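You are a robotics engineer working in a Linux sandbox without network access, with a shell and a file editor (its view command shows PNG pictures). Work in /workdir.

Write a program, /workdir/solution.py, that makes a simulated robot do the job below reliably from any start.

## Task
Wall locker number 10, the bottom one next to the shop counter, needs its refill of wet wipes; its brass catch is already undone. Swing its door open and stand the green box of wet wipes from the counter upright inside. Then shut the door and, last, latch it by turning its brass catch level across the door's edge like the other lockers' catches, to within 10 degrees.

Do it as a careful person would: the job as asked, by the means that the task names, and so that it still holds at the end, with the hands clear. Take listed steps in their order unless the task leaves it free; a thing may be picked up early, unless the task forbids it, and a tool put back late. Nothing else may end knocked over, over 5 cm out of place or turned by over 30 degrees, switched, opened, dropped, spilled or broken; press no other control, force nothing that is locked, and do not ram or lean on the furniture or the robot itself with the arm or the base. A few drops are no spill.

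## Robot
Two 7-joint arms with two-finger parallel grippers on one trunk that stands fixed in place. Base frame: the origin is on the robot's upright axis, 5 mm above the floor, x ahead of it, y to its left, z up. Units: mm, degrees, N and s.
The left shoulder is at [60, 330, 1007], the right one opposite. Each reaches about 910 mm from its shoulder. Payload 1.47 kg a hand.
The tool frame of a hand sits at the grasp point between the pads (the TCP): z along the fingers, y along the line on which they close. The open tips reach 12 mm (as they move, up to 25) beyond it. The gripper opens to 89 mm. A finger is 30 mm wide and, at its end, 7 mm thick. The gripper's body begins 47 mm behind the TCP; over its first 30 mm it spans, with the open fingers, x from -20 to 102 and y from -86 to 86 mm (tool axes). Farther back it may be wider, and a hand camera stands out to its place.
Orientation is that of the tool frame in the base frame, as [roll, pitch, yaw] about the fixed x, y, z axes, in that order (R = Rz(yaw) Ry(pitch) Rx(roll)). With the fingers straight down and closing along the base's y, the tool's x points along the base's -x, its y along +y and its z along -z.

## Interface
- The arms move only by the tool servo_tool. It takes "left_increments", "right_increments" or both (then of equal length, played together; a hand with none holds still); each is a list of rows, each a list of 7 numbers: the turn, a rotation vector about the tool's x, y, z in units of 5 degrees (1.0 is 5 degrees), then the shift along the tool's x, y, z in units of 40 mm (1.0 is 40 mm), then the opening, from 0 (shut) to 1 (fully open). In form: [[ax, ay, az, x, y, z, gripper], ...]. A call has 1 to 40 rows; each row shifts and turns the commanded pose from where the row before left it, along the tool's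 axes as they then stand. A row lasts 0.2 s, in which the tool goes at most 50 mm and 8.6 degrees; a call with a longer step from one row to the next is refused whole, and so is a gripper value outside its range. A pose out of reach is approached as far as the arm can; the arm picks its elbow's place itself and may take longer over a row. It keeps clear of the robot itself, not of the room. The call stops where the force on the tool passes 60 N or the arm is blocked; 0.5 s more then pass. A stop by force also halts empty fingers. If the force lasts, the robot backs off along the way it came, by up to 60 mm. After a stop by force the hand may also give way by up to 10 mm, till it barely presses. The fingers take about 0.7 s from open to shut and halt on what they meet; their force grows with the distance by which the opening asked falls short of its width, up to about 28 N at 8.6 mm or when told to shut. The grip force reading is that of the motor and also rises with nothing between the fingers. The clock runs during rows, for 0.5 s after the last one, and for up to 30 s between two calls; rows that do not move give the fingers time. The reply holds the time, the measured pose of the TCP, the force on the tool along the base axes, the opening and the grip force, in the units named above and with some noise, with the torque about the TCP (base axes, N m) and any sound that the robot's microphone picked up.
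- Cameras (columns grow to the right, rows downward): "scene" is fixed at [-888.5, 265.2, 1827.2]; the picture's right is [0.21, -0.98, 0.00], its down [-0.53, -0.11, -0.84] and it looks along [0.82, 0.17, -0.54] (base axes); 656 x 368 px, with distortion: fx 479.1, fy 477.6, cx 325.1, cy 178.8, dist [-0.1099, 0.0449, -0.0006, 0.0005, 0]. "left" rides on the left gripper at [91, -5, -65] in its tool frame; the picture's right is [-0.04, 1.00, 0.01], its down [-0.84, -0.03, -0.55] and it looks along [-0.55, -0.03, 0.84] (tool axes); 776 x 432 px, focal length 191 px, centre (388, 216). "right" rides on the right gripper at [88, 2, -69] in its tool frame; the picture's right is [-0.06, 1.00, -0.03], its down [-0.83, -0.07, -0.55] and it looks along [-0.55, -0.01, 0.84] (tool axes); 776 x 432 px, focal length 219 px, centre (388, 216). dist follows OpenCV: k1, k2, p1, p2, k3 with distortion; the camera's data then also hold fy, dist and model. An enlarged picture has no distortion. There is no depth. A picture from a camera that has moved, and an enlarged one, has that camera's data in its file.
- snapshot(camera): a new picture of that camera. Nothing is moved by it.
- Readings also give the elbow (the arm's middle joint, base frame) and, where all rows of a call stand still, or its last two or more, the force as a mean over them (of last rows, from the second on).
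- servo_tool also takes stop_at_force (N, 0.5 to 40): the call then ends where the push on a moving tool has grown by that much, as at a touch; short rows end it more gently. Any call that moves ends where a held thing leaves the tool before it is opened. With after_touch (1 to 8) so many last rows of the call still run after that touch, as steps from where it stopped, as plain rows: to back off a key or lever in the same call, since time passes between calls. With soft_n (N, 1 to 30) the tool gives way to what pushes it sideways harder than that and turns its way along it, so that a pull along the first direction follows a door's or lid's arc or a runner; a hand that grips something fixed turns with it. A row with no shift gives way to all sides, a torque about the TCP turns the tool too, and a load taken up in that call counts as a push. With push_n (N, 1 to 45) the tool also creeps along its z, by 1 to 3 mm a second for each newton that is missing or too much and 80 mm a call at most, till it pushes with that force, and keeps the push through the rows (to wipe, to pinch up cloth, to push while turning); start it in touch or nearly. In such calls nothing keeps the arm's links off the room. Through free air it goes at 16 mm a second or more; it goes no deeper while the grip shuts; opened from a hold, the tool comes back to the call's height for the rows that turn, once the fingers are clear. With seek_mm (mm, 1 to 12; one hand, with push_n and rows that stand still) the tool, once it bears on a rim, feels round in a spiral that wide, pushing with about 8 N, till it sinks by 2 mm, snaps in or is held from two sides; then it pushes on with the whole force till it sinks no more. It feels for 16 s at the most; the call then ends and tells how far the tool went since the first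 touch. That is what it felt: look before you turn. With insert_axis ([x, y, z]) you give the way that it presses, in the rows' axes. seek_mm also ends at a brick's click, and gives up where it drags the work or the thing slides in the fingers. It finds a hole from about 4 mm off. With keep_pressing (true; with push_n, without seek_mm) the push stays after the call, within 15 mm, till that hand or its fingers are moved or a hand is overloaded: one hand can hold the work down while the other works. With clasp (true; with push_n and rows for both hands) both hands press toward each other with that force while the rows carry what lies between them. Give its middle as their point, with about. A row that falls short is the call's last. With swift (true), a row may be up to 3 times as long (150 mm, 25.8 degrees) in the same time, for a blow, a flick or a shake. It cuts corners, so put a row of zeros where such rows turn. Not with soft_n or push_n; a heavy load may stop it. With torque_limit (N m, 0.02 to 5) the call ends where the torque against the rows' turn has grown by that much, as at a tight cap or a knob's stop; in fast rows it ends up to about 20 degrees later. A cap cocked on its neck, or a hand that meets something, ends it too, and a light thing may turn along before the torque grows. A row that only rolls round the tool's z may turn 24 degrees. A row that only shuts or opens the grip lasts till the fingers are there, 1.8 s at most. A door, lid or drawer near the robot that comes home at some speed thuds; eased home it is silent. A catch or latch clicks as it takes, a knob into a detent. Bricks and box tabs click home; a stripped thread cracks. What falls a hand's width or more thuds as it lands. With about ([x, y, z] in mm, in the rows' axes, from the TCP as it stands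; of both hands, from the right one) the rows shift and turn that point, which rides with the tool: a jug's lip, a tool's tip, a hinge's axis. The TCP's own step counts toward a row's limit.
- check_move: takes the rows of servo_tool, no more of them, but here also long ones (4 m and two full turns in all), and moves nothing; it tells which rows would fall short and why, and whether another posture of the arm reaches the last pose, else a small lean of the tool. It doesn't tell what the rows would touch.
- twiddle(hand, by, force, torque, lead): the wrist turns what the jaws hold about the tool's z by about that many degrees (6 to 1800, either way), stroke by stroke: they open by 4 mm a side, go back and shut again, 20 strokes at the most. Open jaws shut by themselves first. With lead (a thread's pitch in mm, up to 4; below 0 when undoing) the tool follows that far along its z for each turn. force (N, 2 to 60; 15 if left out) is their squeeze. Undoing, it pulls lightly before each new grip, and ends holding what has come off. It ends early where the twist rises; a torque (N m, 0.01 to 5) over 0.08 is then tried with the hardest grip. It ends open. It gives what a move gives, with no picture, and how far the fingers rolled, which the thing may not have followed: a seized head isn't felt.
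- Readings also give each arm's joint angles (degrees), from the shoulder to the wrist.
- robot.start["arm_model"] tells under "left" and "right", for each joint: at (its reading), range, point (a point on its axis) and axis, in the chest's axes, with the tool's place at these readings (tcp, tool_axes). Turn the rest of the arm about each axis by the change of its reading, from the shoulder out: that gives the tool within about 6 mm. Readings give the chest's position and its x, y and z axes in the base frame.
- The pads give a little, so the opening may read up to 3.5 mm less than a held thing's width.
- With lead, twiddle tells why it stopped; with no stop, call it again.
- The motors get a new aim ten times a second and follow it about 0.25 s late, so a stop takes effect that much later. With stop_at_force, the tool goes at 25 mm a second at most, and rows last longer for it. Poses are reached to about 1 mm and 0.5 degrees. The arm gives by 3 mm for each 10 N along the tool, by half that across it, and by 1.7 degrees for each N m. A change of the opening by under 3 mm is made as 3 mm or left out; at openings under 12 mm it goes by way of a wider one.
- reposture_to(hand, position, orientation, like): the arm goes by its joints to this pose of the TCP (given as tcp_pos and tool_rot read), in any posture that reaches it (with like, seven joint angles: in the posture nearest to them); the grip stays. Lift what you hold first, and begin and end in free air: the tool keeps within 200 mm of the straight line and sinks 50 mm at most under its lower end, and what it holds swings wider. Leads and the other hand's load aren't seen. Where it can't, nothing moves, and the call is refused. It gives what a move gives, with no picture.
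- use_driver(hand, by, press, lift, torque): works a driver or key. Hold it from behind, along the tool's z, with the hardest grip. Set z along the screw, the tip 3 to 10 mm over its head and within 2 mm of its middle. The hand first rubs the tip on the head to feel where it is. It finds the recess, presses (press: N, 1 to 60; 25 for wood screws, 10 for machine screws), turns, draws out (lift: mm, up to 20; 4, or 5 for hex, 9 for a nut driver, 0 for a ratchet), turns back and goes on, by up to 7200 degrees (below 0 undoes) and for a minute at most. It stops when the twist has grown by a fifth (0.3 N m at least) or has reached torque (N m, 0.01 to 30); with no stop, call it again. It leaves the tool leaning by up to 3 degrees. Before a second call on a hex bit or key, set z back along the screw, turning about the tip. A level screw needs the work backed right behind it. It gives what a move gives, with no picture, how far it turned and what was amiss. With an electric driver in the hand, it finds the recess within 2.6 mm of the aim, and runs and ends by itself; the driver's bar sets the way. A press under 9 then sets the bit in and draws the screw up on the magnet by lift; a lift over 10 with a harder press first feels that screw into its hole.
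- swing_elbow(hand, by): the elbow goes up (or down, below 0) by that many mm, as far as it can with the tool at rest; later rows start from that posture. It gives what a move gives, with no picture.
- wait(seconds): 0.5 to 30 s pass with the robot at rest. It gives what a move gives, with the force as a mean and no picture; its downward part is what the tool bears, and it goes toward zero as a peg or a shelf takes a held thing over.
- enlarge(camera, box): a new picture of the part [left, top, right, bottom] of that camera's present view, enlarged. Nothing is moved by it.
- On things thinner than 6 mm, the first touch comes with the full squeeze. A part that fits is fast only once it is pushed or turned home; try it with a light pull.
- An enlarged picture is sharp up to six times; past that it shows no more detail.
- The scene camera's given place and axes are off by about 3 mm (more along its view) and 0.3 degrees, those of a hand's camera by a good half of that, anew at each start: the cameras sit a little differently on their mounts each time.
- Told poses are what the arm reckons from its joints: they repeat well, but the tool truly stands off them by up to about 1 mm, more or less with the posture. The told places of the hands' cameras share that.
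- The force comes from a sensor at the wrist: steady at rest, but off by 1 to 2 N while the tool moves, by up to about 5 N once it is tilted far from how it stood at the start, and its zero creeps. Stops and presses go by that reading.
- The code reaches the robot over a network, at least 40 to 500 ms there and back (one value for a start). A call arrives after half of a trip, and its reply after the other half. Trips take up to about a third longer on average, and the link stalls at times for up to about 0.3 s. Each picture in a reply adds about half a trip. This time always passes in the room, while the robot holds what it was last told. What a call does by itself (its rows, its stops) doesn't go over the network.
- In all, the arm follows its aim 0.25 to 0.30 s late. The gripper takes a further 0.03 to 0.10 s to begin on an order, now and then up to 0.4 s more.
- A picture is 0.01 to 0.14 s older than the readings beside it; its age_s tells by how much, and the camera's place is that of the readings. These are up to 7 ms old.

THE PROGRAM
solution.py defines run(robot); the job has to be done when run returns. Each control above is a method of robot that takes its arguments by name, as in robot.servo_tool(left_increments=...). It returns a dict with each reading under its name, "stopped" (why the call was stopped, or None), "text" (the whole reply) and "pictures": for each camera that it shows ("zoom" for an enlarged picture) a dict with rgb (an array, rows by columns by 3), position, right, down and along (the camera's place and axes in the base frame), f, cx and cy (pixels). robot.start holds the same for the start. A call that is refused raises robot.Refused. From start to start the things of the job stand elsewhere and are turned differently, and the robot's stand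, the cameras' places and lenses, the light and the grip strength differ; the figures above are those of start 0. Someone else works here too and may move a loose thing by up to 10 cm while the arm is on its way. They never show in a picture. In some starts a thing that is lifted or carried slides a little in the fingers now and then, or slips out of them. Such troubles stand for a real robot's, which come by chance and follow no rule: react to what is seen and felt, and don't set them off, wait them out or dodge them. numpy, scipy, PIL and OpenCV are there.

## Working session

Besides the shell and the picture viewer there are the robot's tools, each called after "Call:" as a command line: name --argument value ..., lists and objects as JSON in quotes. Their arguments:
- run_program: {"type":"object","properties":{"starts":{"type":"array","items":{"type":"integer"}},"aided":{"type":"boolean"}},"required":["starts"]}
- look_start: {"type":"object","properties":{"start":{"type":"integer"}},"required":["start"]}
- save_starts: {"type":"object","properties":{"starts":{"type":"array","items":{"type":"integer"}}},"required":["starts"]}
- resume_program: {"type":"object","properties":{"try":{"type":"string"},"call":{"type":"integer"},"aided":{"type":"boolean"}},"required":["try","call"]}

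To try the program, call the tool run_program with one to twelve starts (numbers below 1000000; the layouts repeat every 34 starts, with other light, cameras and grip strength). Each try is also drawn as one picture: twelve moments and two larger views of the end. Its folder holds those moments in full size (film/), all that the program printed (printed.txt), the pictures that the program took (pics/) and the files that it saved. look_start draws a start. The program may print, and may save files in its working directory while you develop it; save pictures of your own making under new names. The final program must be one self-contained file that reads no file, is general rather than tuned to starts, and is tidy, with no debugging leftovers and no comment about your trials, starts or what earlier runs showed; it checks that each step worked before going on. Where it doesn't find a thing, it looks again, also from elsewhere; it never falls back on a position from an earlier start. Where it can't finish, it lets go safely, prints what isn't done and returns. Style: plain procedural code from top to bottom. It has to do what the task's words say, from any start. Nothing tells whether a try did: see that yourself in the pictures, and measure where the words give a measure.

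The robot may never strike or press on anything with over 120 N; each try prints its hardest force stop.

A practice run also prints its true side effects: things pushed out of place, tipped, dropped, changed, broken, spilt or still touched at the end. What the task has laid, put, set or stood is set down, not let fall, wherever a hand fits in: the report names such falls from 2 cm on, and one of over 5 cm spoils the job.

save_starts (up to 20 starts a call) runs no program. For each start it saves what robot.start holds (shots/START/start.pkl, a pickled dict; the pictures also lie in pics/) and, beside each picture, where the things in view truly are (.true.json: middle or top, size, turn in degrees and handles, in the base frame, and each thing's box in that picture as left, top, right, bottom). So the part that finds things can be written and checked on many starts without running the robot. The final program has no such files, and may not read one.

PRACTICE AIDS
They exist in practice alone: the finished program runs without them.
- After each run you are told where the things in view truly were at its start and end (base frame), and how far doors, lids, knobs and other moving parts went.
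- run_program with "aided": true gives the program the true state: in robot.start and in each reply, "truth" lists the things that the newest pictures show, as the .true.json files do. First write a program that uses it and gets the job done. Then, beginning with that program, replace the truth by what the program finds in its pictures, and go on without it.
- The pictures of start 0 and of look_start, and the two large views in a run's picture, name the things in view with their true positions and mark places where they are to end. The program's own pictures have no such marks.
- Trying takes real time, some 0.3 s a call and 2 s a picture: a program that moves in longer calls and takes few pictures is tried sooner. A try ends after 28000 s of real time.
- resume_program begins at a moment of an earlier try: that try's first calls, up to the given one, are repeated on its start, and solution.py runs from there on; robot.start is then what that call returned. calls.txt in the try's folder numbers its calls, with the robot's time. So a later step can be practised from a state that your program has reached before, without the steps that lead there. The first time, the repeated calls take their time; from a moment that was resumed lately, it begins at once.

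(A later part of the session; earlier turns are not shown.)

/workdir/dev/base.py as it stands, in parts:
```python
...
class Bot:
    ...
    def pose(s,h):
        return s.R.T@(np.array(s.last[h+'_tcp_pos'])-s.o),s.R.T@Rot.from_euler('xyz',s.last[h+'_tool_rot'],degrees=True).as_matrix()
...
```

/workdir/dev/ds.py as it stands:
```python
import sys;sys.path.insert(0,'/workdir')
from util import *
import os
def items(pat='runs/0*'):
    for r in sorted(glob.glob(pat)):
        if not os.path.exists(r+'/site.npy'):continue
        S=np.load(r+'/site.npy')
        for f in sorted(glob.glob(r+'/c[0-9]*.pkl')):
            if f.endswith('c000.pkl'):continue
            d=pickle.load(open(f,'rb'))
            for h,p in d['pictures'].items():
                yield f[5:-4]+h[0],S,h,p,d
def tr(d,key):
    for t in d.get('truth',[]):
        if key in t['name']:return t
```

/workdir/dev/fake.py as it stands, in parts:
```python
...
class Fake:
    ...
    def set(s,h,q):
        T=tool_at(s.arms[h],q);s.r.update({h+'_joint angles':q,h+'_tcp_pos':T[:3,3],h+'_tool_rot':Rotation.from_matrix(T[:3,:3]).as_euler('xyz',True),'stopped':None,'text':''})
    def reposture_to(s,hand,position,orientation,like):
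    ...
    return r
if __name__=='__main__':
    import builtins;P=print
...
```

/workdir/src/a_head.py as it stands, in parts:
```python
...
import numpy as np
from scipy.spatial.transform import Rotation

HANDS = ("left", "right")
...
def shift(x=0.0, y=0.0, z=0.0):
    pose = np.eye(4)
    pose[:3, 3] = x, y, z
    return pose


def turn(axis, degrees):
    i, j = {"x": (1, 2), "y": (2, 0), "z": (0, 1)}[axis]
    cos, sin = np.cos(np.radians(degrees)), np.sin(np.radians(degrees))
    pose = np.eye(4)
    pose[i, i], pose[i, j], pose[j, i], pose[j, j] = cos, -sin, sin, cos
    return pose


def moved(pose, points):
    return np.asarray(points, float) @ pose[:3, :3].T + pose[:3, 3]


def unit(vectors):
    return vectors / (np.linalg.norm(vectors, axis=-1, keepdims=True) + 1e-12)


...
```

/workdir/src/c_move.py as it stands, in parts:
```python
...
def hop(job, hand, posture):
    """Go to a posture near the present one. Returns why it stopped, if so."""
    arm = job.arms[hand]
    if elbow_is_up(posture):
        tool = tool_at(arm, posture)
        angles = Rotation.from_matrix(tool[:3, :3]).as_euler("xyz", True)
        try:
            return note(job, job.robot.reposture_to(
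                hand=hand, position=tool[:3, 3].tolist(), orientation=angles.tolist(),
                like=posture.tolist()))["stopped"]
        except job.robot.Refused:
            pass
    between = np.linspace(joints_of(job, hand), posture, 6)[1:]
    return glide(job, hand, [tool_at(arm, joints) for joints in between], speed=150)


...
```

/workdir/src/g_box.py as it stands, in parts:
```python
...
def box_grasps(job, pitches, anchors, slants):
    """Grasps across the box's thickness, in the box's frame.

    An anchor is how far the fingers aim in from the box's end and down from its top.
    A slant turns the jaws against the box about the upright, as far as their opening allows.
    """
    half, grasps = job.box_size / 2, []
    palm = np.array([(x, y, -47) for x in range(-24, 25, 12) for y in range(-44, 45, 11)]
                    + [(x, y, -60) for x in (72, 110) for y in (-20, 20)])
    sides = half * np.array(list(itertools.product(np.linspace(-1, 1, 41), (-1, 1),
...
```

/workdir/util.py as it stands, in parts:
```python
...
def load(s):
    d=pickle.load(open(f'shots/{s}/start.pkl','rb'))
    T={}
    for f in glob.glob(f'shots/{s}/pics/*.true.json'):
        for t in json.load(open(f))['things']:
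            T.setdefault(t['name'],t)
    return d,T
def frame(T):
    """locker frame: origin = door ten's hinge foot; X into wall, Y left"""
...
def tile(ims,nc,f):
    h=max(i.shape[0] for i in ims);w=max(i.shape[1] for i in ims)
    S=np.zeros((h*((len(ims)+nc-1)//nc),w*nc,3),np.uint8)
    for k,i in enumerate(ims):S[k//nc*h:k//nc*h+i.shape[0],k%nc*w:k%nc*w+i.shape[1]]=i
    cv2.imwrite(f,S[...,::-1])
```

View /workdir/pics/r.png

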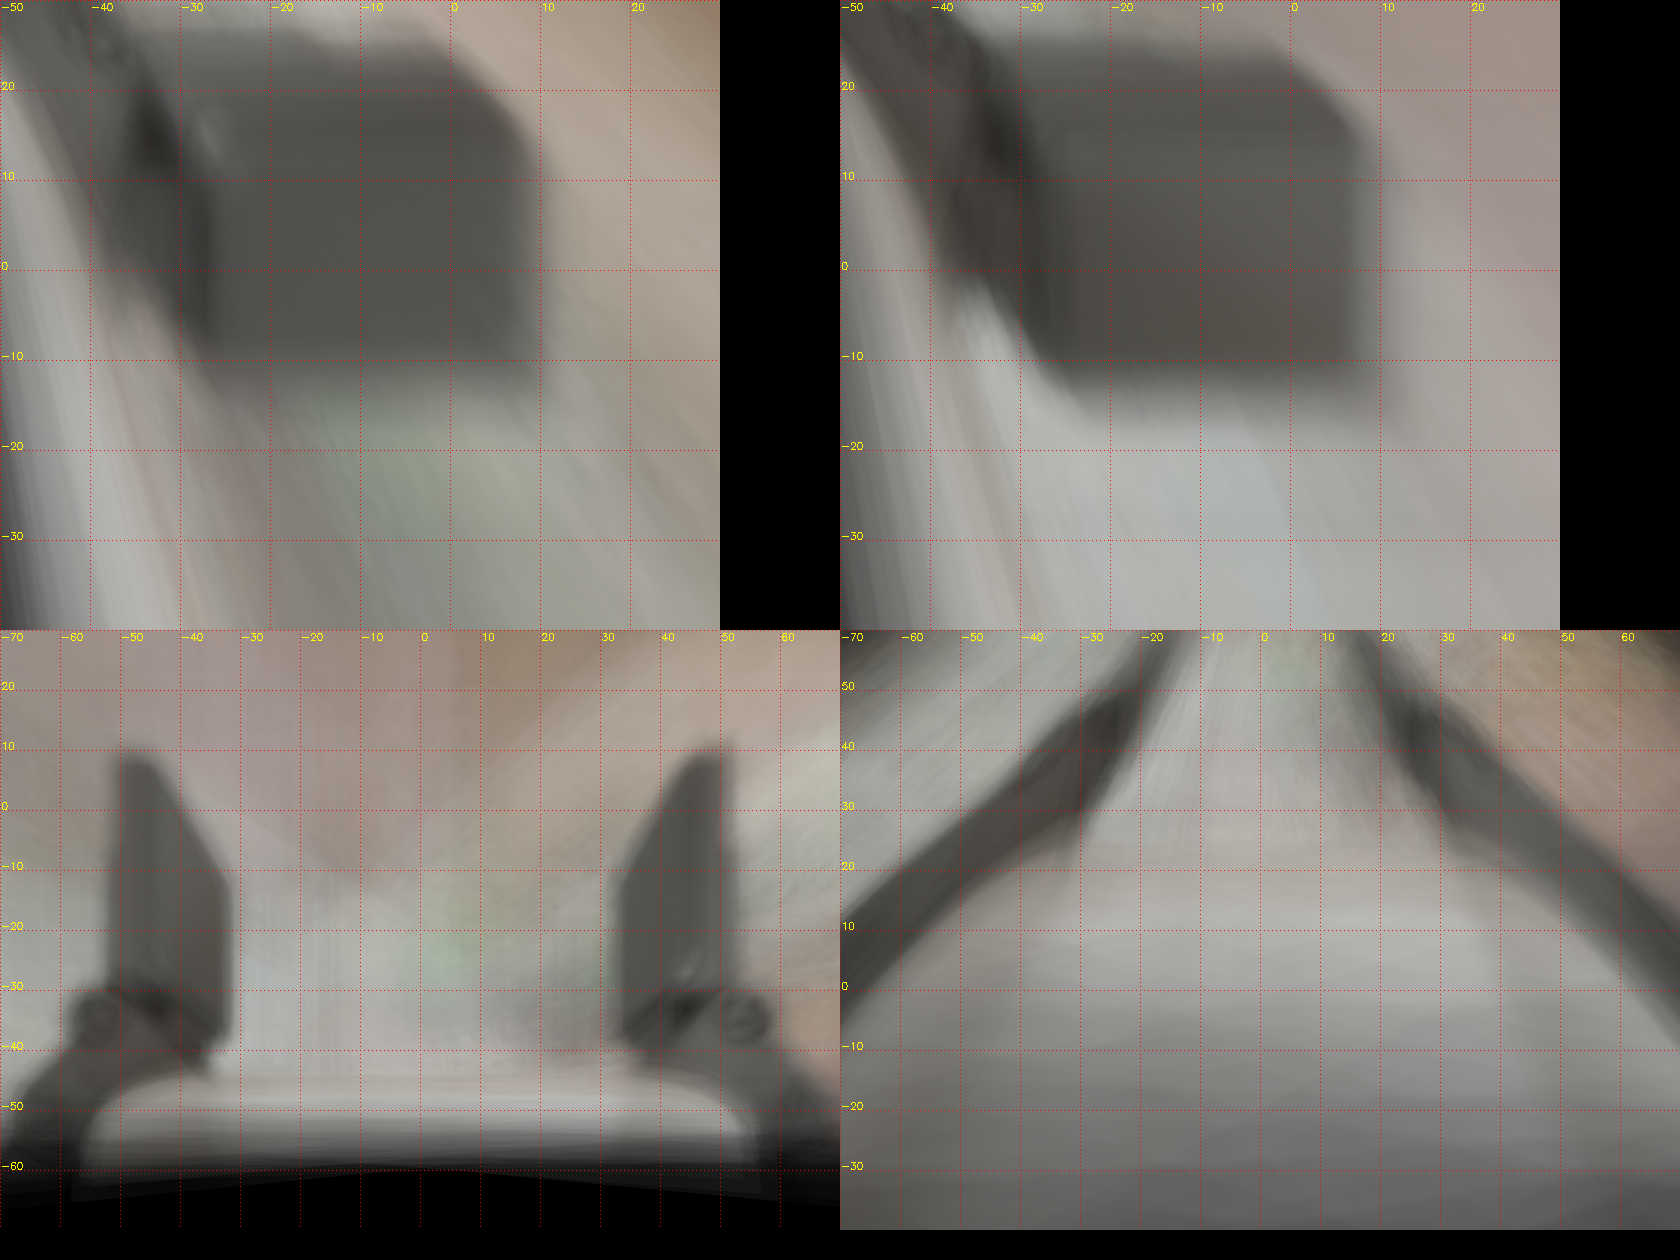

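```bash
cd /workdir && sed -i 's/^from scipy.spatial.transform import Rotation/from scipy.spatial import cKDTree\nfrom scipy.spatial.transform import Rotation/' src/a_head.py && cat > src/d_edges.py <<'EOF'
# ---------------------------------------------------------------- fitting outlines to pictures

SIDES = {sign + name: np.eye(3)[i] * int(sign + "1") for i, name in enumerate("xyz") for sign in "+-"}
FREEDOMS = ("x", "y", "z", "roll", "pitch", "yaw", "length", "thickness")


def paleness(red, green, blue):
    return np.minimum(red, green)


def darkness(red, green, blue):
    return 255 - (red + green + blue) / 2


def greenness(red, green, blue):
    return 500 * (green - np.maximum(red, blue)) / (green + 60)


def brassiness(red, green, blue):
    return 60 + 300 * (np.minimum(red, green) - blue) / (green + 60)


def edge_view(picture, shade):
    """A picture's camera and the straight edges that it shows in one shade."""
    lens = np.array([[picture["f"], 0, picture["cx"] - 0.5],
                     [0, picture.get("fy", picture["f"]), picture["cy"] - 0.5], [0, 0, 1]])
    axes = np.array([picture[name] for name in ("right", "down", "along")])
    image = np.clip(shade(*np.moveaxis(picture["rgb"].astype(float), 2, 0)), 0, 255)
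    if picture.get("dist") is not None:
        image = cv2.undistort(image, lens, np.array(picture["dist"], float))
    found = cv2.createLineSegmentDetector().detect(image.astype(np.uint8))[0]
    lines = np.reshape([] if found is None else found, (-1, 2, 2)).astype(float)
    lines = lines[np.linalg.norm(lines[:, 1] - lines[:, 0], axis=1) > 6]
    dots = [np.full((1, 4), 1e4)]
    for first, last in lines:
        heading = 40 * unit(last - first)
        dots.append(np.linspace([*first, *heading], [*last, *heading],
                                int(np.linalg.norm(last - first)) + 1))
    return SimpleNamespace(camera=lens @ np.c_[axes, -axes @ picture["position"]], lines=lines,
                           eye=np.r_[picture["position"], 1], focal=picture["f"], image=image,
                           edges=cKDTree(np.concatenate(dots)))


def rims(low, high, faces, alike, spacing):
    """Short pieces of the rims of a block's faces: place, extent, own face and neighbouring face.

    A piece shows when its own face does, unless its neighbour looks alike and shows too.
    """
    middle, half, pieces = np.add(low, high) / 2, np.subtract(high, low) / 2, []
    for face, beside in itertools.product(faces.split(), SIDES):
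        along = np.cross(SIDES[face], SIDES[beside]) * half
        count = int(np.ceil(2 * np.linalg.norm(along) / spacing))
        corner = middle + (SIDES[face] + SIDES[beside]) * half - along
        pieces += [(corner + along * (2 * k + 1) / count, 2 * along / count, SIDES[face],
                    SIDES[beside] * (beside in alike)) for k in range(count)]
    return np.array(pieces)


def project(view, poses, points):
    """Where the points appear at each pose, and how far ahead of the camera they are."""
    seen = np.c_[points, np.ones(len(points))] @ np.swapaxes(view.camera @ poses, -1, -2)
    return seen[..., :2] / np.maximum(seen[..., 2:], 1), seen[..., 2]


def match(view, outline, poses, tolerance):
    """Pair the outline's pieces with edges up to that many mm away.

    Gives, for each pose and piece, its weight, how well it is matched, and the edge's dot.
    """
    places, extents, faces, neighbours = outline.transpose(1, 0, 2)
    spots, depth = project(view, poses, places)
    strokes = project(view, poses, places + extents / 2)[0] - spots
    sight = (np.linalg.inv(poses) @ view.eye)[:, None, :3] - places
    shown = (((sight * faces).sum(-1) > 0) & ((sight * neighbours).sum(-1) <= 0) & (depth > 20)
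             & ((spots > 2) & (spots < np.array(view.image.shape[::-1]) - 3)).all(-1))
    radius = np.clip(tolerance * view.focal / np.maximum(depth, 20), 2, 40)
    nearest = np.zeros(shown.shape, int)
    nearest[shown] = view.edges.query(np.c_[spots[shown], 40 * unit(strokes[shown])],
                                      distance_upper_bound=radius[shown].max(initial=0) + 12)[1]
    dots = view.edges.data[nearest % view.edges.n]
    miss = (((dots[..., :2] - spots) ** 2).sum(-1) / radius ** 2
            + ((dots[..., 2:] / 40 - unit(strokes)) ** 2).sum(-1) / 0.25 ** 2)
    return shown * np.sqrt(np.linalg.norm(strokes, axis=-1)), np.maximum(1 - miss, 0) ** 2, dots


def varied(frame, shape, changes):
    """Poses of a thing that sits in the frame with that shape, after each row of changes."""
    motions = np.tile(np.eye(4), (len(changes), 1, 1))
    motions[:, :3, :3] = Rotation.from_rotvec(np.radians(changes[:, 3:6])).as_matrix()
    motions[:, :3, 3] = changes[:, :3]
    poses = frame @ motions @ shape
    poses[:, :3, :3] *= 1 + changes[:, None, [6, 7, 6]] / 100
    return poses


def trials(**ranges):
    """Every combination of the given changes."""
    return np.array(list(itertools.product(*[ranges.get(name, [0.0]) for name in FREEDOMS])))


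def fit(views, outline, frame, guesses, tolerances, shape=np.eye(4), **spreads):
    """Find the pose at which an outline agrees best with the views, from the best few guesses.

    The spreads tell how far each freedom is expected to change, in mm, degrees or percent.
    """
    spread = np.array([spreads.get(name, 0) for name in FREEDOMS])

    def judge(changes, tolerance):
        pairs = [match(view, outline, varied(frame, shape, changes), tolerance) for view in views]
        shown = sum(weight.sum(1) for weight, _, _ in pairs)
        found = sum((weight * good).sum(1) for weight, good, _ in pairs)
        return found - 0.2 * shown, found / (shown + 10)

    def improve(changes, tolerance):
        poses = varied(frame, shape, changes)
        probes = [varied(frame, shape, changes + 0.01 * step) for step in np.diag(spread)]
        stiffness, pull = np.eye(8), -changes / np.maximum(spread, 1e-9) * (spread > 0)
        for view in views:
            weight, good, dots = match(view, outline, poses, tolerance)
            across = unit(dots[..., [3, 2]] * (1, -1)) * np.sqrt(weight * good)[..., None]
            spots = project(view, poses, outline[:, 0])[0]
            rates = 100 * ((project(view, np.array(probes), outline[:, 0])[0] - spots)
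                           * across).sum(-1)
            stiffness = stiffness + np.einsum("ikn,jkn->kij", rates, rates)
            pull = pull + np.einsum("ikn,kn->ki", rates, ((dots[..., :2] - spots) * across).sum(-1))
        return changes + spread * np.linalg.solve(stiffness, pull[..., None])[..., 0]

    scores = [judge(part, tolerances[0])[0]
              for part in np.array_split(guesses, len(guesses) // 500 + 1)]
    changes = guesses[np.argsort(-np.concatenate(scores))[:24]]
    for tolerance in (*np.geomspace(*tolerances, 10), *[tolerances[1]] * 4):
        changes = improve(changes, tolerance)
    scores, shares = judge(changes, tolerances[1])
    best = np.argmax(scores)
    return SimpleNamespace(pose=varied(frame, shape, changes)[best], share=shares[best],
                           score=scores[best], **dict(zip(FREEDOMS, changes[best])))


EOF
cat > dev/v1.py <<'EOF'
from ds import *
import time
np.set_printoptions(precision=1,suppress=True,linewidth=200)
for f in ('a_head','d_edges'):exec(open(f'src/{f}.py').read())
ALL=" ".join(SIDES)
def door_rims(col,row,sp):
    c=np.array([0,-290*col,240*row])
    return rims(c+(-0.5,-265,-3),c+(12,-1,225),"-x","",sp)
DOORS=np.concatenate([door_rims(c,r,45) for c in range(3) for r in range(3)])
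def room_yaw(views):
    planes,lengths=[],[]
    for v in views:
        ends=np.pad(v.lines,((0,0),(0,0),(0,1)),constant_values=1)
        planes.append(unit(np.cross(ends[:,0],ends[:,1])@v.camera[:,:3]));lengths.append(np.linalg.norm(ends[:,0]-ends[:,1],axis=1))
    planes=np.concatenate(planes);lengths=np.concatenate(lengths)
    a=np.arange(0,180,.25);d=np.array([np.cos(np.radians(a)),np.sin(np.radians(a))])
    votes=(np.maximum(lengths-15,0)@np.exp(-(planes[:,:2]@d/.01)**2)).reshape(2,-1).sum(0)
    k=np.argmax(votes);far=abs((a[:360]-a[k]+45)%90-45)>5
    return a[k],votes[far].max()/votes[k]
if __name__=='__main__':
  ss=sorted(int(s) for s in os.listdir('shots'))
  for s in ss[int(sys.argv[1])::2]:
    d,T=load(s);o,R,yaw=frame(T);t0=time.time()
    views=[edge_view(p,paleness) for p in d['pictures'].values()]
    a,q=room_yaw(views)
    F=[fit(views,DOORS,turn('z',a+k)@shift(625,425,1037),trials(x=range(-210,211,21),y=range(-210,211,21),z=(-8,8)),(25,5),x=200,y=200,z=15,yaw=1) for k in (0,90,180,270)]
    F.sort(key=lambda f:-f.score);f=F[0]
    print(s,'yawerr %.1f q %.2f'%((a-yaw+45)%90-45,q),(moved(f.pose,(0,-230,100))-o)@R-(0,-230,100),'%.2f'%((np.degrees(np.arctan2(f.pose[1,0],f.pose[0,0]))-yaw+180)%360-180),'share %.2f score %.0f next %.2f %.0f t %.1f'%(f.share,f.score,F[1].share,F[1].score,time.time()-t0),flush=True)
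EOF
export OMP_NUM_THREADS=1 OPENBLAS_NUM_THREADS=1; python dev/v1.py 0 > /tmp/a.txt & python dev/v1.py 1 > /tmp/b.txt; wait; sort -n /tmp/a.txt /tmp/b.txt
```

```text
0 yawerr -0.1 q 0.24 [ 3.   2.  -0.7] -0.27 share 0.38 score 151 next 0.33 20 t 1.4
1 yawerr 0.1 q 0.08 [-4.2  2.6  1.3] -0.57 share 0.40 score 170 next 0.29 17 t 1.5
2 yawerr -0.2 q 0.08 [ 0.8  1.6 -7.4] -0.27 share 0.51 score 243 next 0.28 13 t 1.2
3 yawerr -0.3 q 0.19 [-10.3  14.4   6.3] 0.02 share 0.42 score 164 next 0.30 16 t 1.2
4 yawerr 0.0 q 0.19 [0.5 0.  0.9] 0.29 share 0.62 score 320 next 0.29 28 t 1.2
5 yawerr 0.0 q 0.20 [-0.3 -0.2  1. ] 0.15 share 0.71 score 327 next 0.51 18 t 1.3
6 yawerr 0.0 q 0.09 [1.4 2.1 2. ] -0.11 share 0.79 score 217 next 0.26 5 t 1.3
7 yawerr 0.0 q 0.14 [-9.7  3.9  4.8] 0.27 share 0.36 score 140 next 0.39 25 t 1.3
8 yawerr 0.1 q 0.05 [0.9 2.1 0.3] -0.05 share 0.49 score 142 next 0.26 37 t 1.3
9 yawerr -0.0 q 0.20 [ 0.3  2.7 -2.4] 0.03 share 0.58 score 266 next 0.30 30 t 1.3
10 yawerr 0.1 q 0.06 [ 15.4 -18.3  -7.7] -0.17 share 0.50 score 119 next 0.17 -3 t 1.4
11 yawerr 0.1 q 0.28 [ 4.6  1.8 -0.7] -0.47 share 0.45 score 189 next 0.52 25 t 1.3
12 yawerr -0.1 q 0.29 [-2.7  0.7 -0.3] 0.03 share 0.46 score 168 next 0.37 34 t 1.3
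13 yawerr -0.2 q 0.11 [-3.1  1.6  1.4] 0.36 share 0.38 score 167 next 0.43 19 t 1.3
14 yawerr -0.2 q 0.18 [0.8 1.7 2.2] -0.06 share 0.65 score 306 next 0.25 16 t 1.3
15 yawerr 0.1 q 0.18 [ 0.9 -2.7  4.5] -0.32 share 0.50 score 177 next 0.42 38 t 1.2
16 yawerr -0.0 q 0.26 [4.2 1.4 1.1] -0.05 share 0.56 score 242 next 0.31 27 t 1.3
17 yawerr 0.0 q 0.29 [ 1.7  0.9 -3.6] 0.28 share 0.49 score 227 next 0.51 36 t 1.3
18 yawerr 0.1 q 0.27 [1.2 2.8 1.5] 0.18 share 0.38 score 131 next 0.35 26 t 1.3
19 yawerr -0.2 q 0.09 [ 2.1 -1.6 -1.3] -0.08 share 0.49 score 215 next 0.37 20 t 1.4
20 yawerr 0.0 q 0.24 [ 7.9  2.6 -4.2] 0.29 share 0.56 score 166 next 0.25 27 t 1.3
21 yawerr 0.0 q 0.12 [3.8 0.8 1.6] -0.10 share 0.45 score 191 next 0.24 14 t 1.6
22 yawerr 0.1 q 0.09 [ 3.9  1.4 -2.9] -0.07 share 0.53 score 243 next 0.44 26 t 1.4
23 yawerr -0.0 q 0.25 [2.6 3.  1.7] -0.06 share 0.40 score 162 next 0.35 18 t 1.4
24 yawerr -0.1 q 0.06 [ 3.7  0.6 -2.2] -0.15 share 0.60 score 191 next 0.36 14 t 1.4
25 yawerr 0.2 q 0.24 [-12.2   7.9   3.9] 1.61 share 0.32 score 74 next 0.28 27 t 1.3
26 yawerr 0.1 q 0.17 [ 4.3  2.9 -0.6] -0.09 share 0.49 score 218 next 0.30 32 t 1.3
27 yawerr 0.1 q 0.23 [-3.1  3.2  3.7] 0.12 share 0.38 score 113 next 0.26 16 t 1.3
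28 yawerr -0.2 q 0.21 [2.3 0.2 0.8] -0.15 share 0.53 score 227 next 0.33 25 t 1.4
29 yawerr -0.1 q 0.09 [-4.1 -0.9 -6.8] -0.40 share 0.38 score 141 next 0.48 25 t 1.4
30 yawerr 0.0 q 0.08 [ 0.9 -0.2 -2.4] 0.23 share 0.43 score 175 next 0.36 16 t 1.3
31 yawerr -0.0 q 0.22 [3.3 1.5 3.6] -0.25 share 0.50 score 217 next 0.29 23 t 1.4
32 yawerr 0.0 q 0.19 [15.7 -2.5 -3.9] 0.37 share 0.41 score 150 next 0.36 27 t 1.3
33 yawerr 0.1 q 0.26 [ 6.4  2.8 -0.5] -0.60 share 0.50 score 205 next 0.33 27 t 1.3
34 yawerr -0.1 q 0.20 [ 3.1 -0.9  1.3] -0.29 share 0.54 score 275 next 0.52 15 t 1.4
35 yawerr -0.2 q 0.10 [-4.   5.3  0.5] 0.19 share 0.39 score 158 next 0.51 21 t 1.4
39 yawerr 0.0 q 0.29 [ 1.9 -1.3  1.3] -0.00 share 0.63 score 309 next 0.28 23 t 1.3
40 yawerr 0.0 q 0.06 [1.7 4.7 1.3] -0.11 share 0.41 score 80 next 0.27 45 t 1.4
43 yawerr 0.0 q 0.36 [-0.8  1.7 -3.7] 0.26 share 0.51 score 224 next 0.29 24 t 1.3
49 yawerr -0.2 q 0.21 [ 0.6 -0.7 -1.6] -0.03 share 0.67 score 315 next 0.25 18 t 1.3
50 yawerr -0.0 q 0.16 [ 5.9  1.1 -1.6] -0.14 share 0.72 score 302 next 0.30 27 t 1.3
68 yawerr -0.1 q 0.16 [-0.3 -0.1 -1.2] 0.06 share 0.52 score 215 next 0.71 21 t 1.5
77 yawerr -0.0 q 0.24 [ 0.2  0.6 -0.8] 0.21 share 0.52 score 210 next 0.26 22 t 1.3
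83 yawerr -0.2 q 0.24 [-2.3  0.4  1.3] 0.16 share 0.61 score 289 next 0.25 16 t 1.4
111 yawerr -0.0 q 0.23 [-1.7  0.9  0.8] 0.14 share 0.50 score 226 next 0.31 27 t 1.3
117 yawerr 0.1 q 0.21 [-1.5  2.6  1.3] 0.26 share 0.52 score 234 next 0.26 17 t 1.3
145 yawerr 0.2 q 0.24 [0.5 1.  1.2] 0.33 share 0.47 score 192 next 0.27 18 t 1.4
151 yawerr 0.0 q 0.24 [ 3.6  1.7 -1.1] -0.14 share 0.52 score 266 next 0.22 8 t 1.4
3409 yawerr -0.0 q 0.29 [3.2 1.3 1.4] -0.22 share 0.63 score 302 next 0.25 26 t 1.4
3415 yawerr 0.0 q 0.27 [3.3 0.3 0.8] -0.23 share 0.59 score 234 next 0.27 19 t 1.3
34009 yawerr -0.0 q 0.20 [-1.4  0.8  0.9] -0.10 share 0.41 score 174 next 0.29 23 t 1.5
340015 yawerr -0.2 q 0.20 [ 1.5  0.9 -1.2] -0.03 share 0.66 score 306 next 0.33 30 t 1.3
```

```bash
cd /workdir && cat > dev/vz.py <<'EOF'
def draw(p,view,outline,pose,tol,z=1,lines=True,gamma=.7):
    im=cv2.resize((255*(p['rgb']/255)**gamma).astype(np.uint8),None,fx=z,fy=z,interpolation=cv2.INTER_CUBIC)
    if p.get('dist') is not None:im=cv2.resize(cv2.cvtColor(view.image.astype(np.uint8),cv2.COLOR_GRAY2RGB),None,fx=z,fy=z)
    q=lambda u:tuple(int(v) for v in np.round(((u+.5)*z-.5)*16))
    if lines:
        for a,b in view.lines:cv2.line(im,q(a),q(b),(0,120,255),1,16,4)
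    w,g,_=match(view,outline,pose[None],tol)
    u=project(view,pose[None],outline[:,0])[0][0]
    for k in np.flatnonzero(w[0]):cv2.circle(im,q(u[k]),28,(255,255,0) if g[0,k]>.3 else (255,0,0),-1,16,4)
    return im
def resid(view,outline,pose,tol):
    """signed miss in mm, positive = the edge lies farther out than the piece (in the face's plane)"""
    w,g,dots=match(view,outline,pose[None],tol)
    u=project(view,pose[None],outline[:,0])[0][0]
    out=unit(np.cross(outline[:,1],outline[:,2]))
    v=project(view,pose[None],outline[:,0]+out)[0][0]-u
    n=unit(dots[0][:,[3,2]]*(1,-1))
    return ((dots[0][:,:2]-u)*n).sum(1)/((v*n).sum(1)+1e-9),(w[0]>0)&(g[0]>.2),np.abs((v*n).sum(1)),w[0]>0,out
EOF
cat > dev/v2.py <<'EOF'
from v1 import *
exec(open('dev/vz.py').read())
def tool(d,h):
    P=shift(*d[h+'_tcp_pos']);P[:3,:3]=Rotation.from_euler('xyz',d[h+'_tool_rot'],True).as_matrix();return P
FING=np.concatenate([rims((-13.5,y,-27),(13.5,y+7,10),"+x +y -y",ALL,3) for y in (44.4,-51.4)])
if __name__=='__main__':
  ss=sorted(int(s) for s in os.listdir('shots'));ims=[];A=[];RS=[]
  for s in ss:
    d,T=load(s)
    for h in HANDS:
        p=d['pictures'][h];v=edge_view(p,darkness)
        f=fit([v],FING,tool(d,h),trials(x=range(-6,7,3),y=range(-6,7,2),z=range(-6,7,3)),(2.5,1),x=3,y=3,z=3)
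        A.append((f.x,f.y,f.z,f.share));RS.append(resid(v,FING,f.pose,2))
        if len(ims)<8:ims.append(draw(p,v,FING,f.pose,1,3)[660:1200,750:1600])
  A=np.array(A);np.set_printoptions(precision=2);print(A.mean(0),A.std(0),np.sort(A[:,3])[::6]);tile(ims,2,'pics/r.png')
  for k in range(len(FING)):
    r=[x[0][k] for x in RS if x[1][k]]
    if RS[0][3][k]:print(FING[k,0],RS[0][4][k],len(r),np.round(np.median(r),2),np.round(np.std(r),2))
EOF
python dev/v2.py 2>&1 | tail -90 | awk 'NR==1||NR%2'
```

```text
[-0.61  0.24  0.15  0.41] [4.86 2.17 3.82 0.04] [0.33 0.35 0.37 0.38 0.39 0.39 0.4  0.41 0.41 0.41 0.41 0.42 0.43 0.43 0.44 0.45 0.48 0.49]
[ 13.5   51.4  -22.73] [0. 1. 0.] 68 0.02 0.28
[ 13.5   51.4  -17.04] [0. 1. 0.] 68 0.0 0.19
[ 13.5   51.4  -11.35] [0. 1. 0.] 72 -0.01 0.31
[13.5  51.4  -5.65] [0. 1. 0.] 73 -0.01 0.33
[13.5  51.4   0.04] [0. 1. 0.] 73 -0.01 0.48
[13.5  51.4   5.73] [0. 1. 0.] 71 -0.02 0.41
[13.5  50.23 10.  ] [-0.  0.  1.] 18 -0.68 0.7
[13.5  45.57 10.  ] [-0.  0.  1.] 23 -0.53 0.68
[-13.5   44.4    5.73] [-1.  0.  0.] 32 0.09 1.29
[-13.5   44.4    0.04] [-1.  0.  0.] 36 0.25 1.45
[-13.5   44.4   -5.65] [-1.  0.  0.] 38 0.03 1.63
[-13.5   44.4  -11.35] [-1.  0.  0.] 35 0.1 1.33
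[-13.5   44.4  -17.04] [-1.  0.  0.] 31 0.04 1.31
[-13.5   44.4  -22.73] [-1.  0.  0.] 29 0.04 1.25
[12.  44.4 10. ] [ 0. -0.  1.] 46 0.08 0.38
[ 6.  44.4 10. ] [ 0. -0.  1.] 53 0.04 0.64
[ 0.  44.4 10. ] [ 0. -0.  1.] 53 0.01 0.62
[-6.  44.4 10. ] [ 0. -0.  1.] 53 -0.02 0.55
[-12.   44.4  10. ] [ 0. -0.  1.] 32 -0.07 0.69
[ 13.5  -51.4    5.73] [ 0. -1.  0.] 56 -0.16 0.45
[ 13.5  -51.4    0.04] [ 0. -1.  0.] 59 -0.1 0.51
[ 13.5  -51.4   -5.65] [ 0. -1.  0.] 56 -0.03 0.3
[ 13.5  -51.4  -11.35] [ 0. -1.  0.] 51 0.04 0.4
[ 13.5  -51.4  -17.04] [ 0. -1.  0.] 53 0.09 0.34
[ 13.5  -51.4  -22.73] [ 0. -1.  0.] 49 0.14 0.26
[ 13.5  -45.57  10.  ] [-0.  0.  1.] 29 -0.43 0.61
[ 13.5  -50.23  10.  ] [-0.  0.  1.] 35 -0.18 0.83
[-13.5  -44.4  -22.73] [-1.  0.  0.] 74 0.07 0.85
[-13.5  -44.4  -17.04] [-1.  0.  0.] 78 0.06 0.84
[-13.5  -44.4  -11.35] [-1.  0.  0.] 76 0.04 0.73
[-13.5  -44.4   -5.65] [-1.  0.  0.] 78 0.02 0.91
[-13.5  -44.4    0.04] [-1.  0.  0.] 76 0.01 0.85
[-13.5  -44.4    5.73] [-1.  0.  0.] 73 -0.01 0.77
[-12.  -44.4  10. ] [0. 0. 1.] 77 -0.03 0.35
[ -6.  -44.4  10. ] [0. 0. 1.] 87 -0.0 0.46
[  0.  -44.4  10. ] [0. 0. 1.] 94 0.02 0.43
[  6.  -44.4  10. ] [0. 0. 1.] 94 0.07 0.42
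[ 12.  -44.4  10. ] [0. 0. 1.] 82 0.12 0.46
```

View /workdir/pics/r.png

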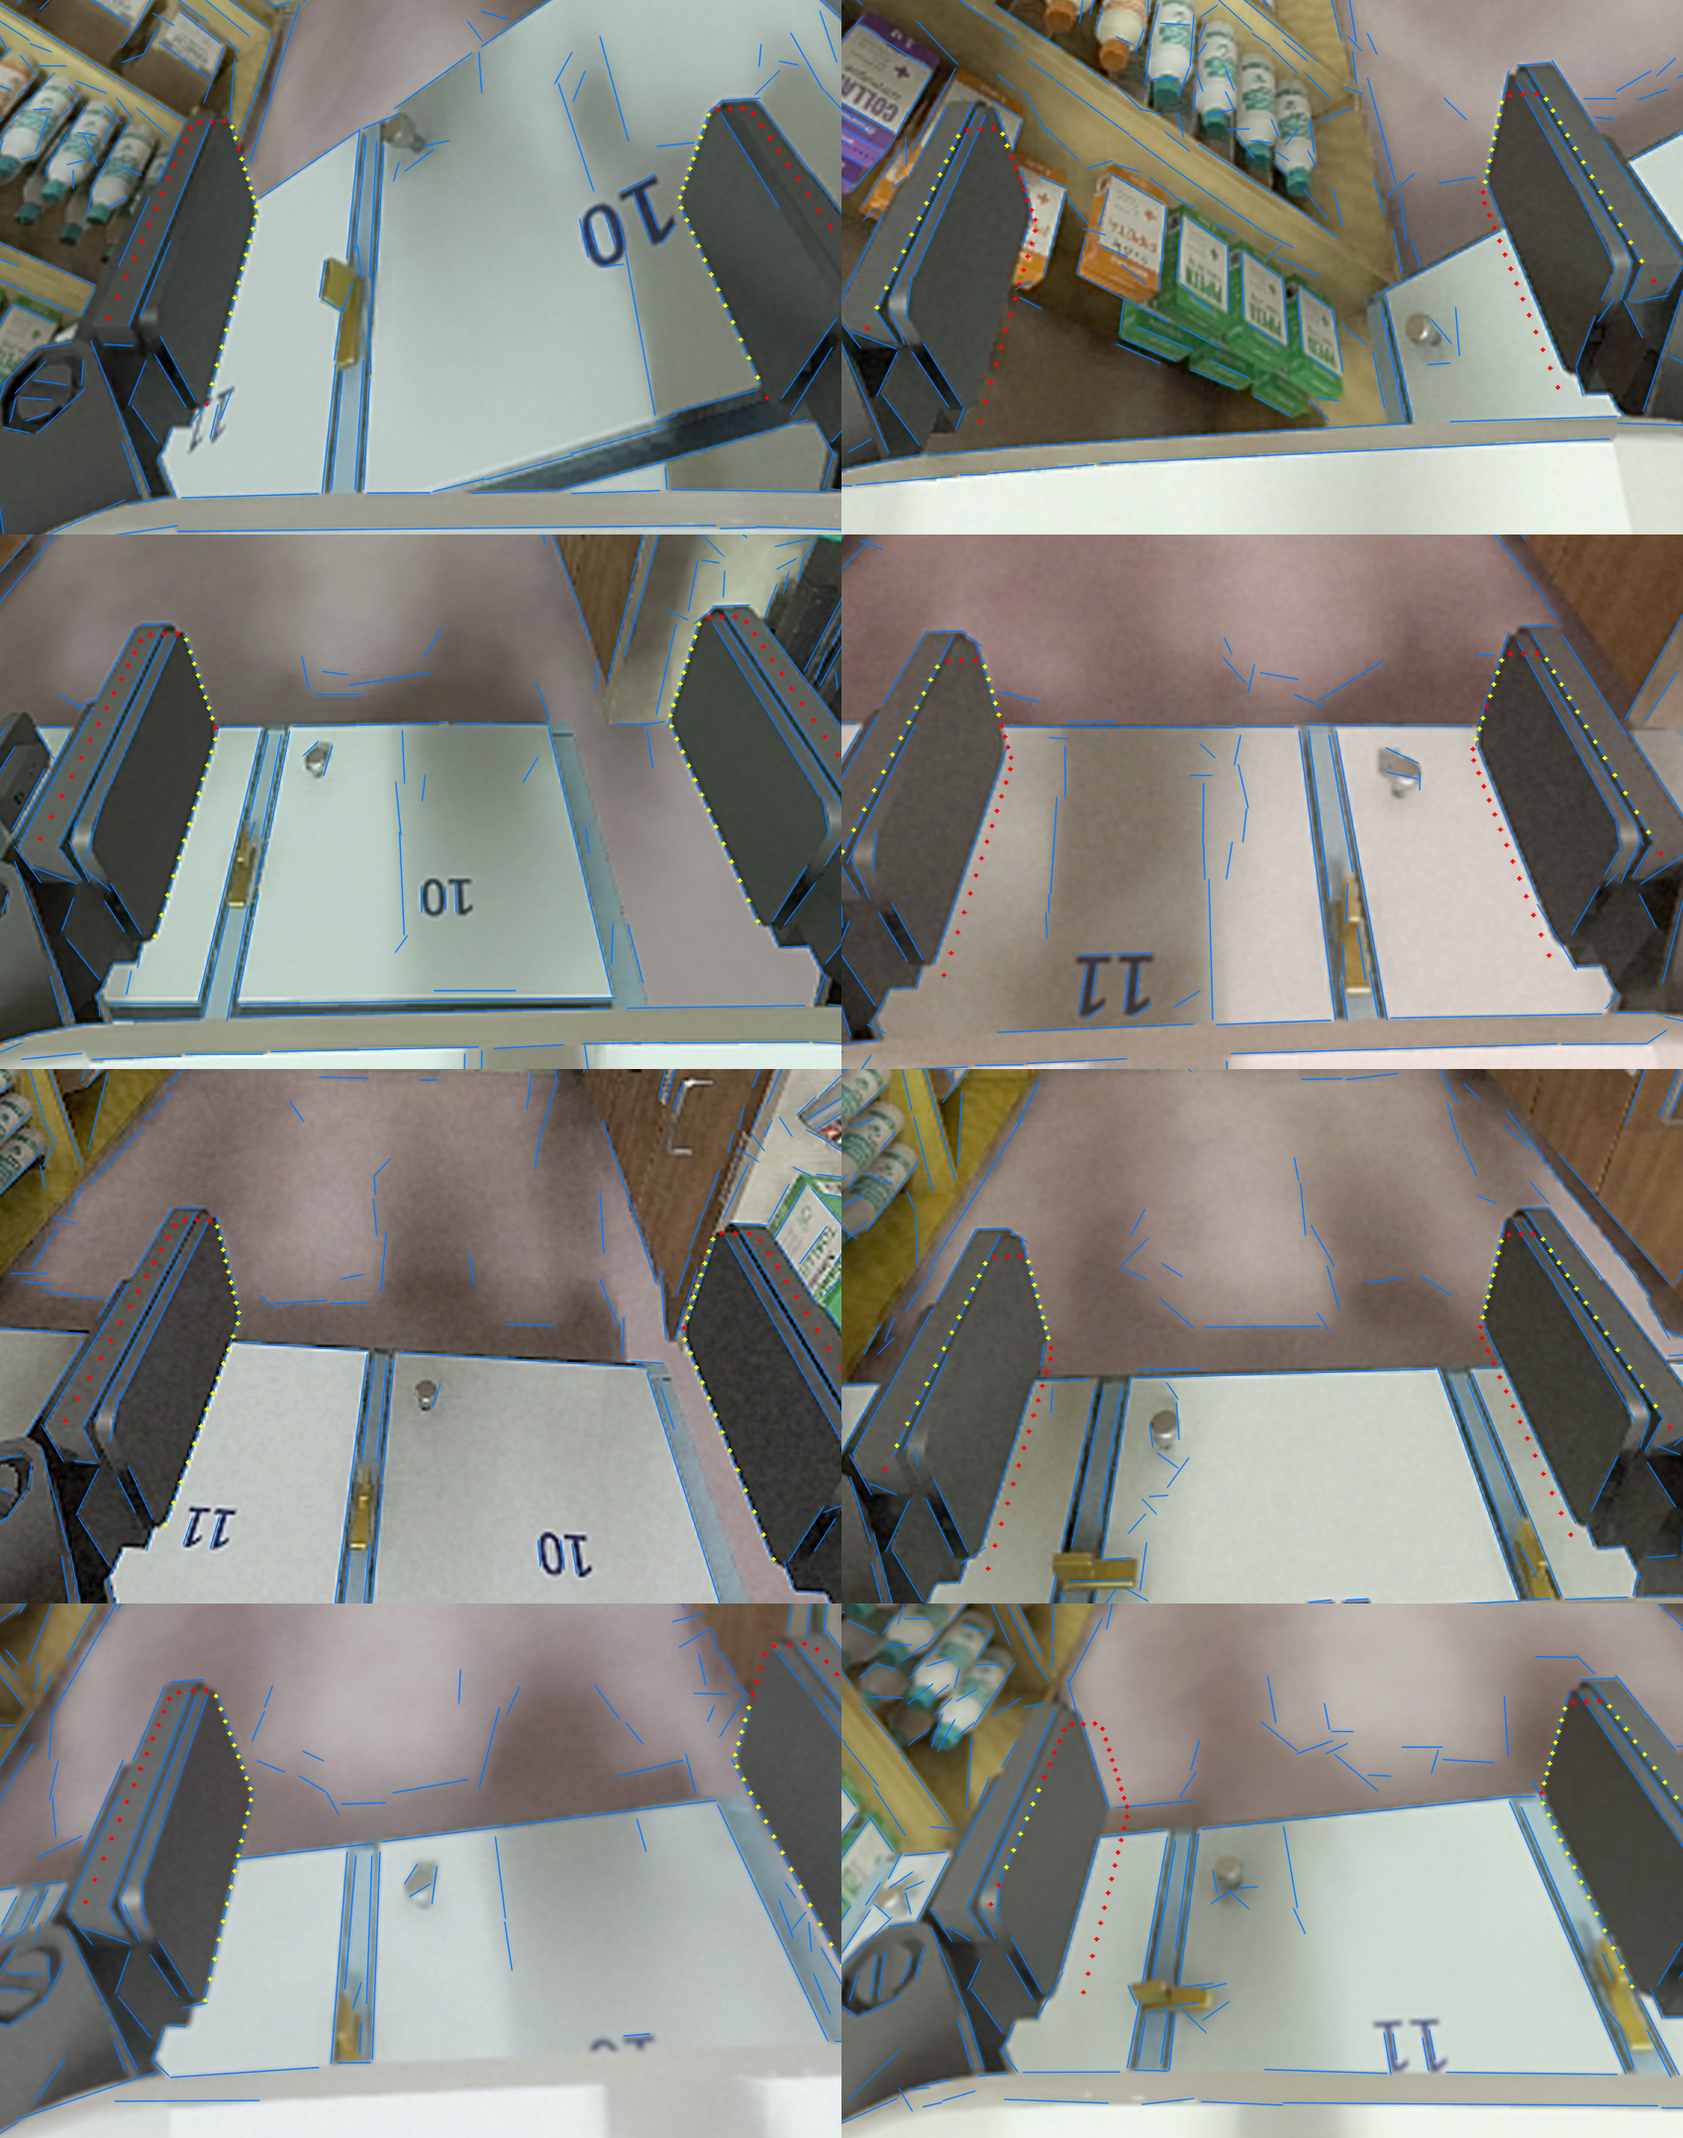

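```bash
cd /workdir && cat > dev/v3.py <<'EOF'
from v2 import *
ss=sorted(int(s) for s in os.listdir('shots'));D=[]
for s in ss:
    d,T=load(s)
    for h in HANDS:D.append((d['pictures'][h],edge_view(d['pictures'][h],darkness),tool(d,h)))
np.set_printoptions(precision=2)
xl,xh,yo,zt=-13.5,15,53,10
for it in range(5):
    FING=np.concatenate([rims((xl,a,-27),(xh,b,zt),"+x +y -y",ALL,3) for a,b in ((44.4,yo),(-yo,-44.4))])
    A=[];RS=[]
    for p,v,t in D:
        f=fit([v],FING,t,trials(x=range(-4,5,2),y=range(-4,5,2),z=range(-4,5,2)),(2,1),x=2,y=2,z=2)
        A.append((f.x,f.y,f.z,f.share));RS.append(resid(v,FING,f.pose,2))
    A=np.array(A);m=np.median(A,0);print(xl,xh,yo,zt,'mean',A.mean(0),m,A.std(0),np.sort(A[:,3])[:40:4])
    out=RS[0][4];R={}
    for nm,sel in dict(outer=(abs(out[:,1])>.9),low=out[:,0]<-.9,tip=(out[:,2]>.9)&(FING[:,2,0]==0),top=(out[:,2]>.9)&(FING[:,2,0]!=0)).items():
        r=np.concatenate([x[0][x[1]&sel] for x in RS]);R[nm]=np.median(r);print('   ',nm,len(r),R[nm].round(2),r.std().round(2))
    m=A.mean(0)
    xl+=m[0]-R['low'];zt+=m[2]+R['tip'];xh+=m[0]+(R['top']-R['tip'])*.5;yo+=R['outer']-(R['top']-R['tip'])*.5*.7
print(np.corrcoef(A[:,:3].T))
EOF
python dev/v3.py
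```

```text
-13.5 15 53 10 mean [-0.8   0.22  0.88  0.55] [-0.52 -0.02  0.78  0.54] [1.62 1.34 1.89 0.08] [0.39 0.42 0.43 0.45 0.47 0.47 0.48 0.49 0.51 0.51]
    outer 2271 -0.1 0.62
    low 2072 0.27 0.57
    tip 1765 -0.09 0.42
    top 497 0.23 0.39
-14.57561181264834 14.359613727393544 52.78974769971389 10.784536216010126 mean [0.09 0.2  0.05 0.54] [ 0.37 -0.02 -0.06  0.55] [1.69 1.35 1.9  0.08] [0.39 0.42 0.43 0.45 0.46 0.47 0.48 0.49 0.5  0.51]
    outer 2266 -0.09 0.62
    low 2059 0.15 0.6
    tip 1751 -0.01 0.42
    top 500 0.05 0.35
-14.643961628853774 14.476704641083932 52.67864984933827 10.824088268328317 mean [-0.04  0.17  0.1   0.54] [ 0.24 -0.01 -0.03  0.54] [1.8  1.42 1.9  0.08] [0.39 0.42 0.44 0.45 0.46 0.47 0.48 0.49 0.5  0.5 ]
    outer 2282 -0.08 0.61
    low 2039 0.12 0.6
    tip 1727 0.02 0.43
    top 496 -0.02 0.35
-14.805786321384861 14.414920960691074 52.61818867711925 10.94623910392602 mean [-0.01  0.11  0.04  0.54] [ 0.31 -0.09 -0.11  0.54] [1.9  1.48 1.9  0.07] [0.38 0.42 0.44 0.45 0.46 0.47 0.48 0.48 0.5  0.51]
    outer 2287 -0.07 0.61
    low 2023 0.1 0.62
    tip 1710 0.04 0.43
    top 493 -0.06 0.36
-14.91388524943583 14.358921028714452 52.58573976048362 11.029881456698362 mean [ 0.14  0.14 -0.1   0.54] [ 0.44 -0.09 -0.24  0.54] [1.86 1.44 1.93 0.07] [0.39 0.42 0.44 0.45 0.46 0.47 0.47 0.48 0.49 0.5 ]
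    outer 2284 -0.07 0.61
    low 2030 0.09 0.63
    tip 1717 0.06 0.43
    top 497 -0.09 0.35
[[ 1.    0.2  -0.57]
 [ 0.2   1.    0.07]
 [-0.57  0.07  1.  ]]
```

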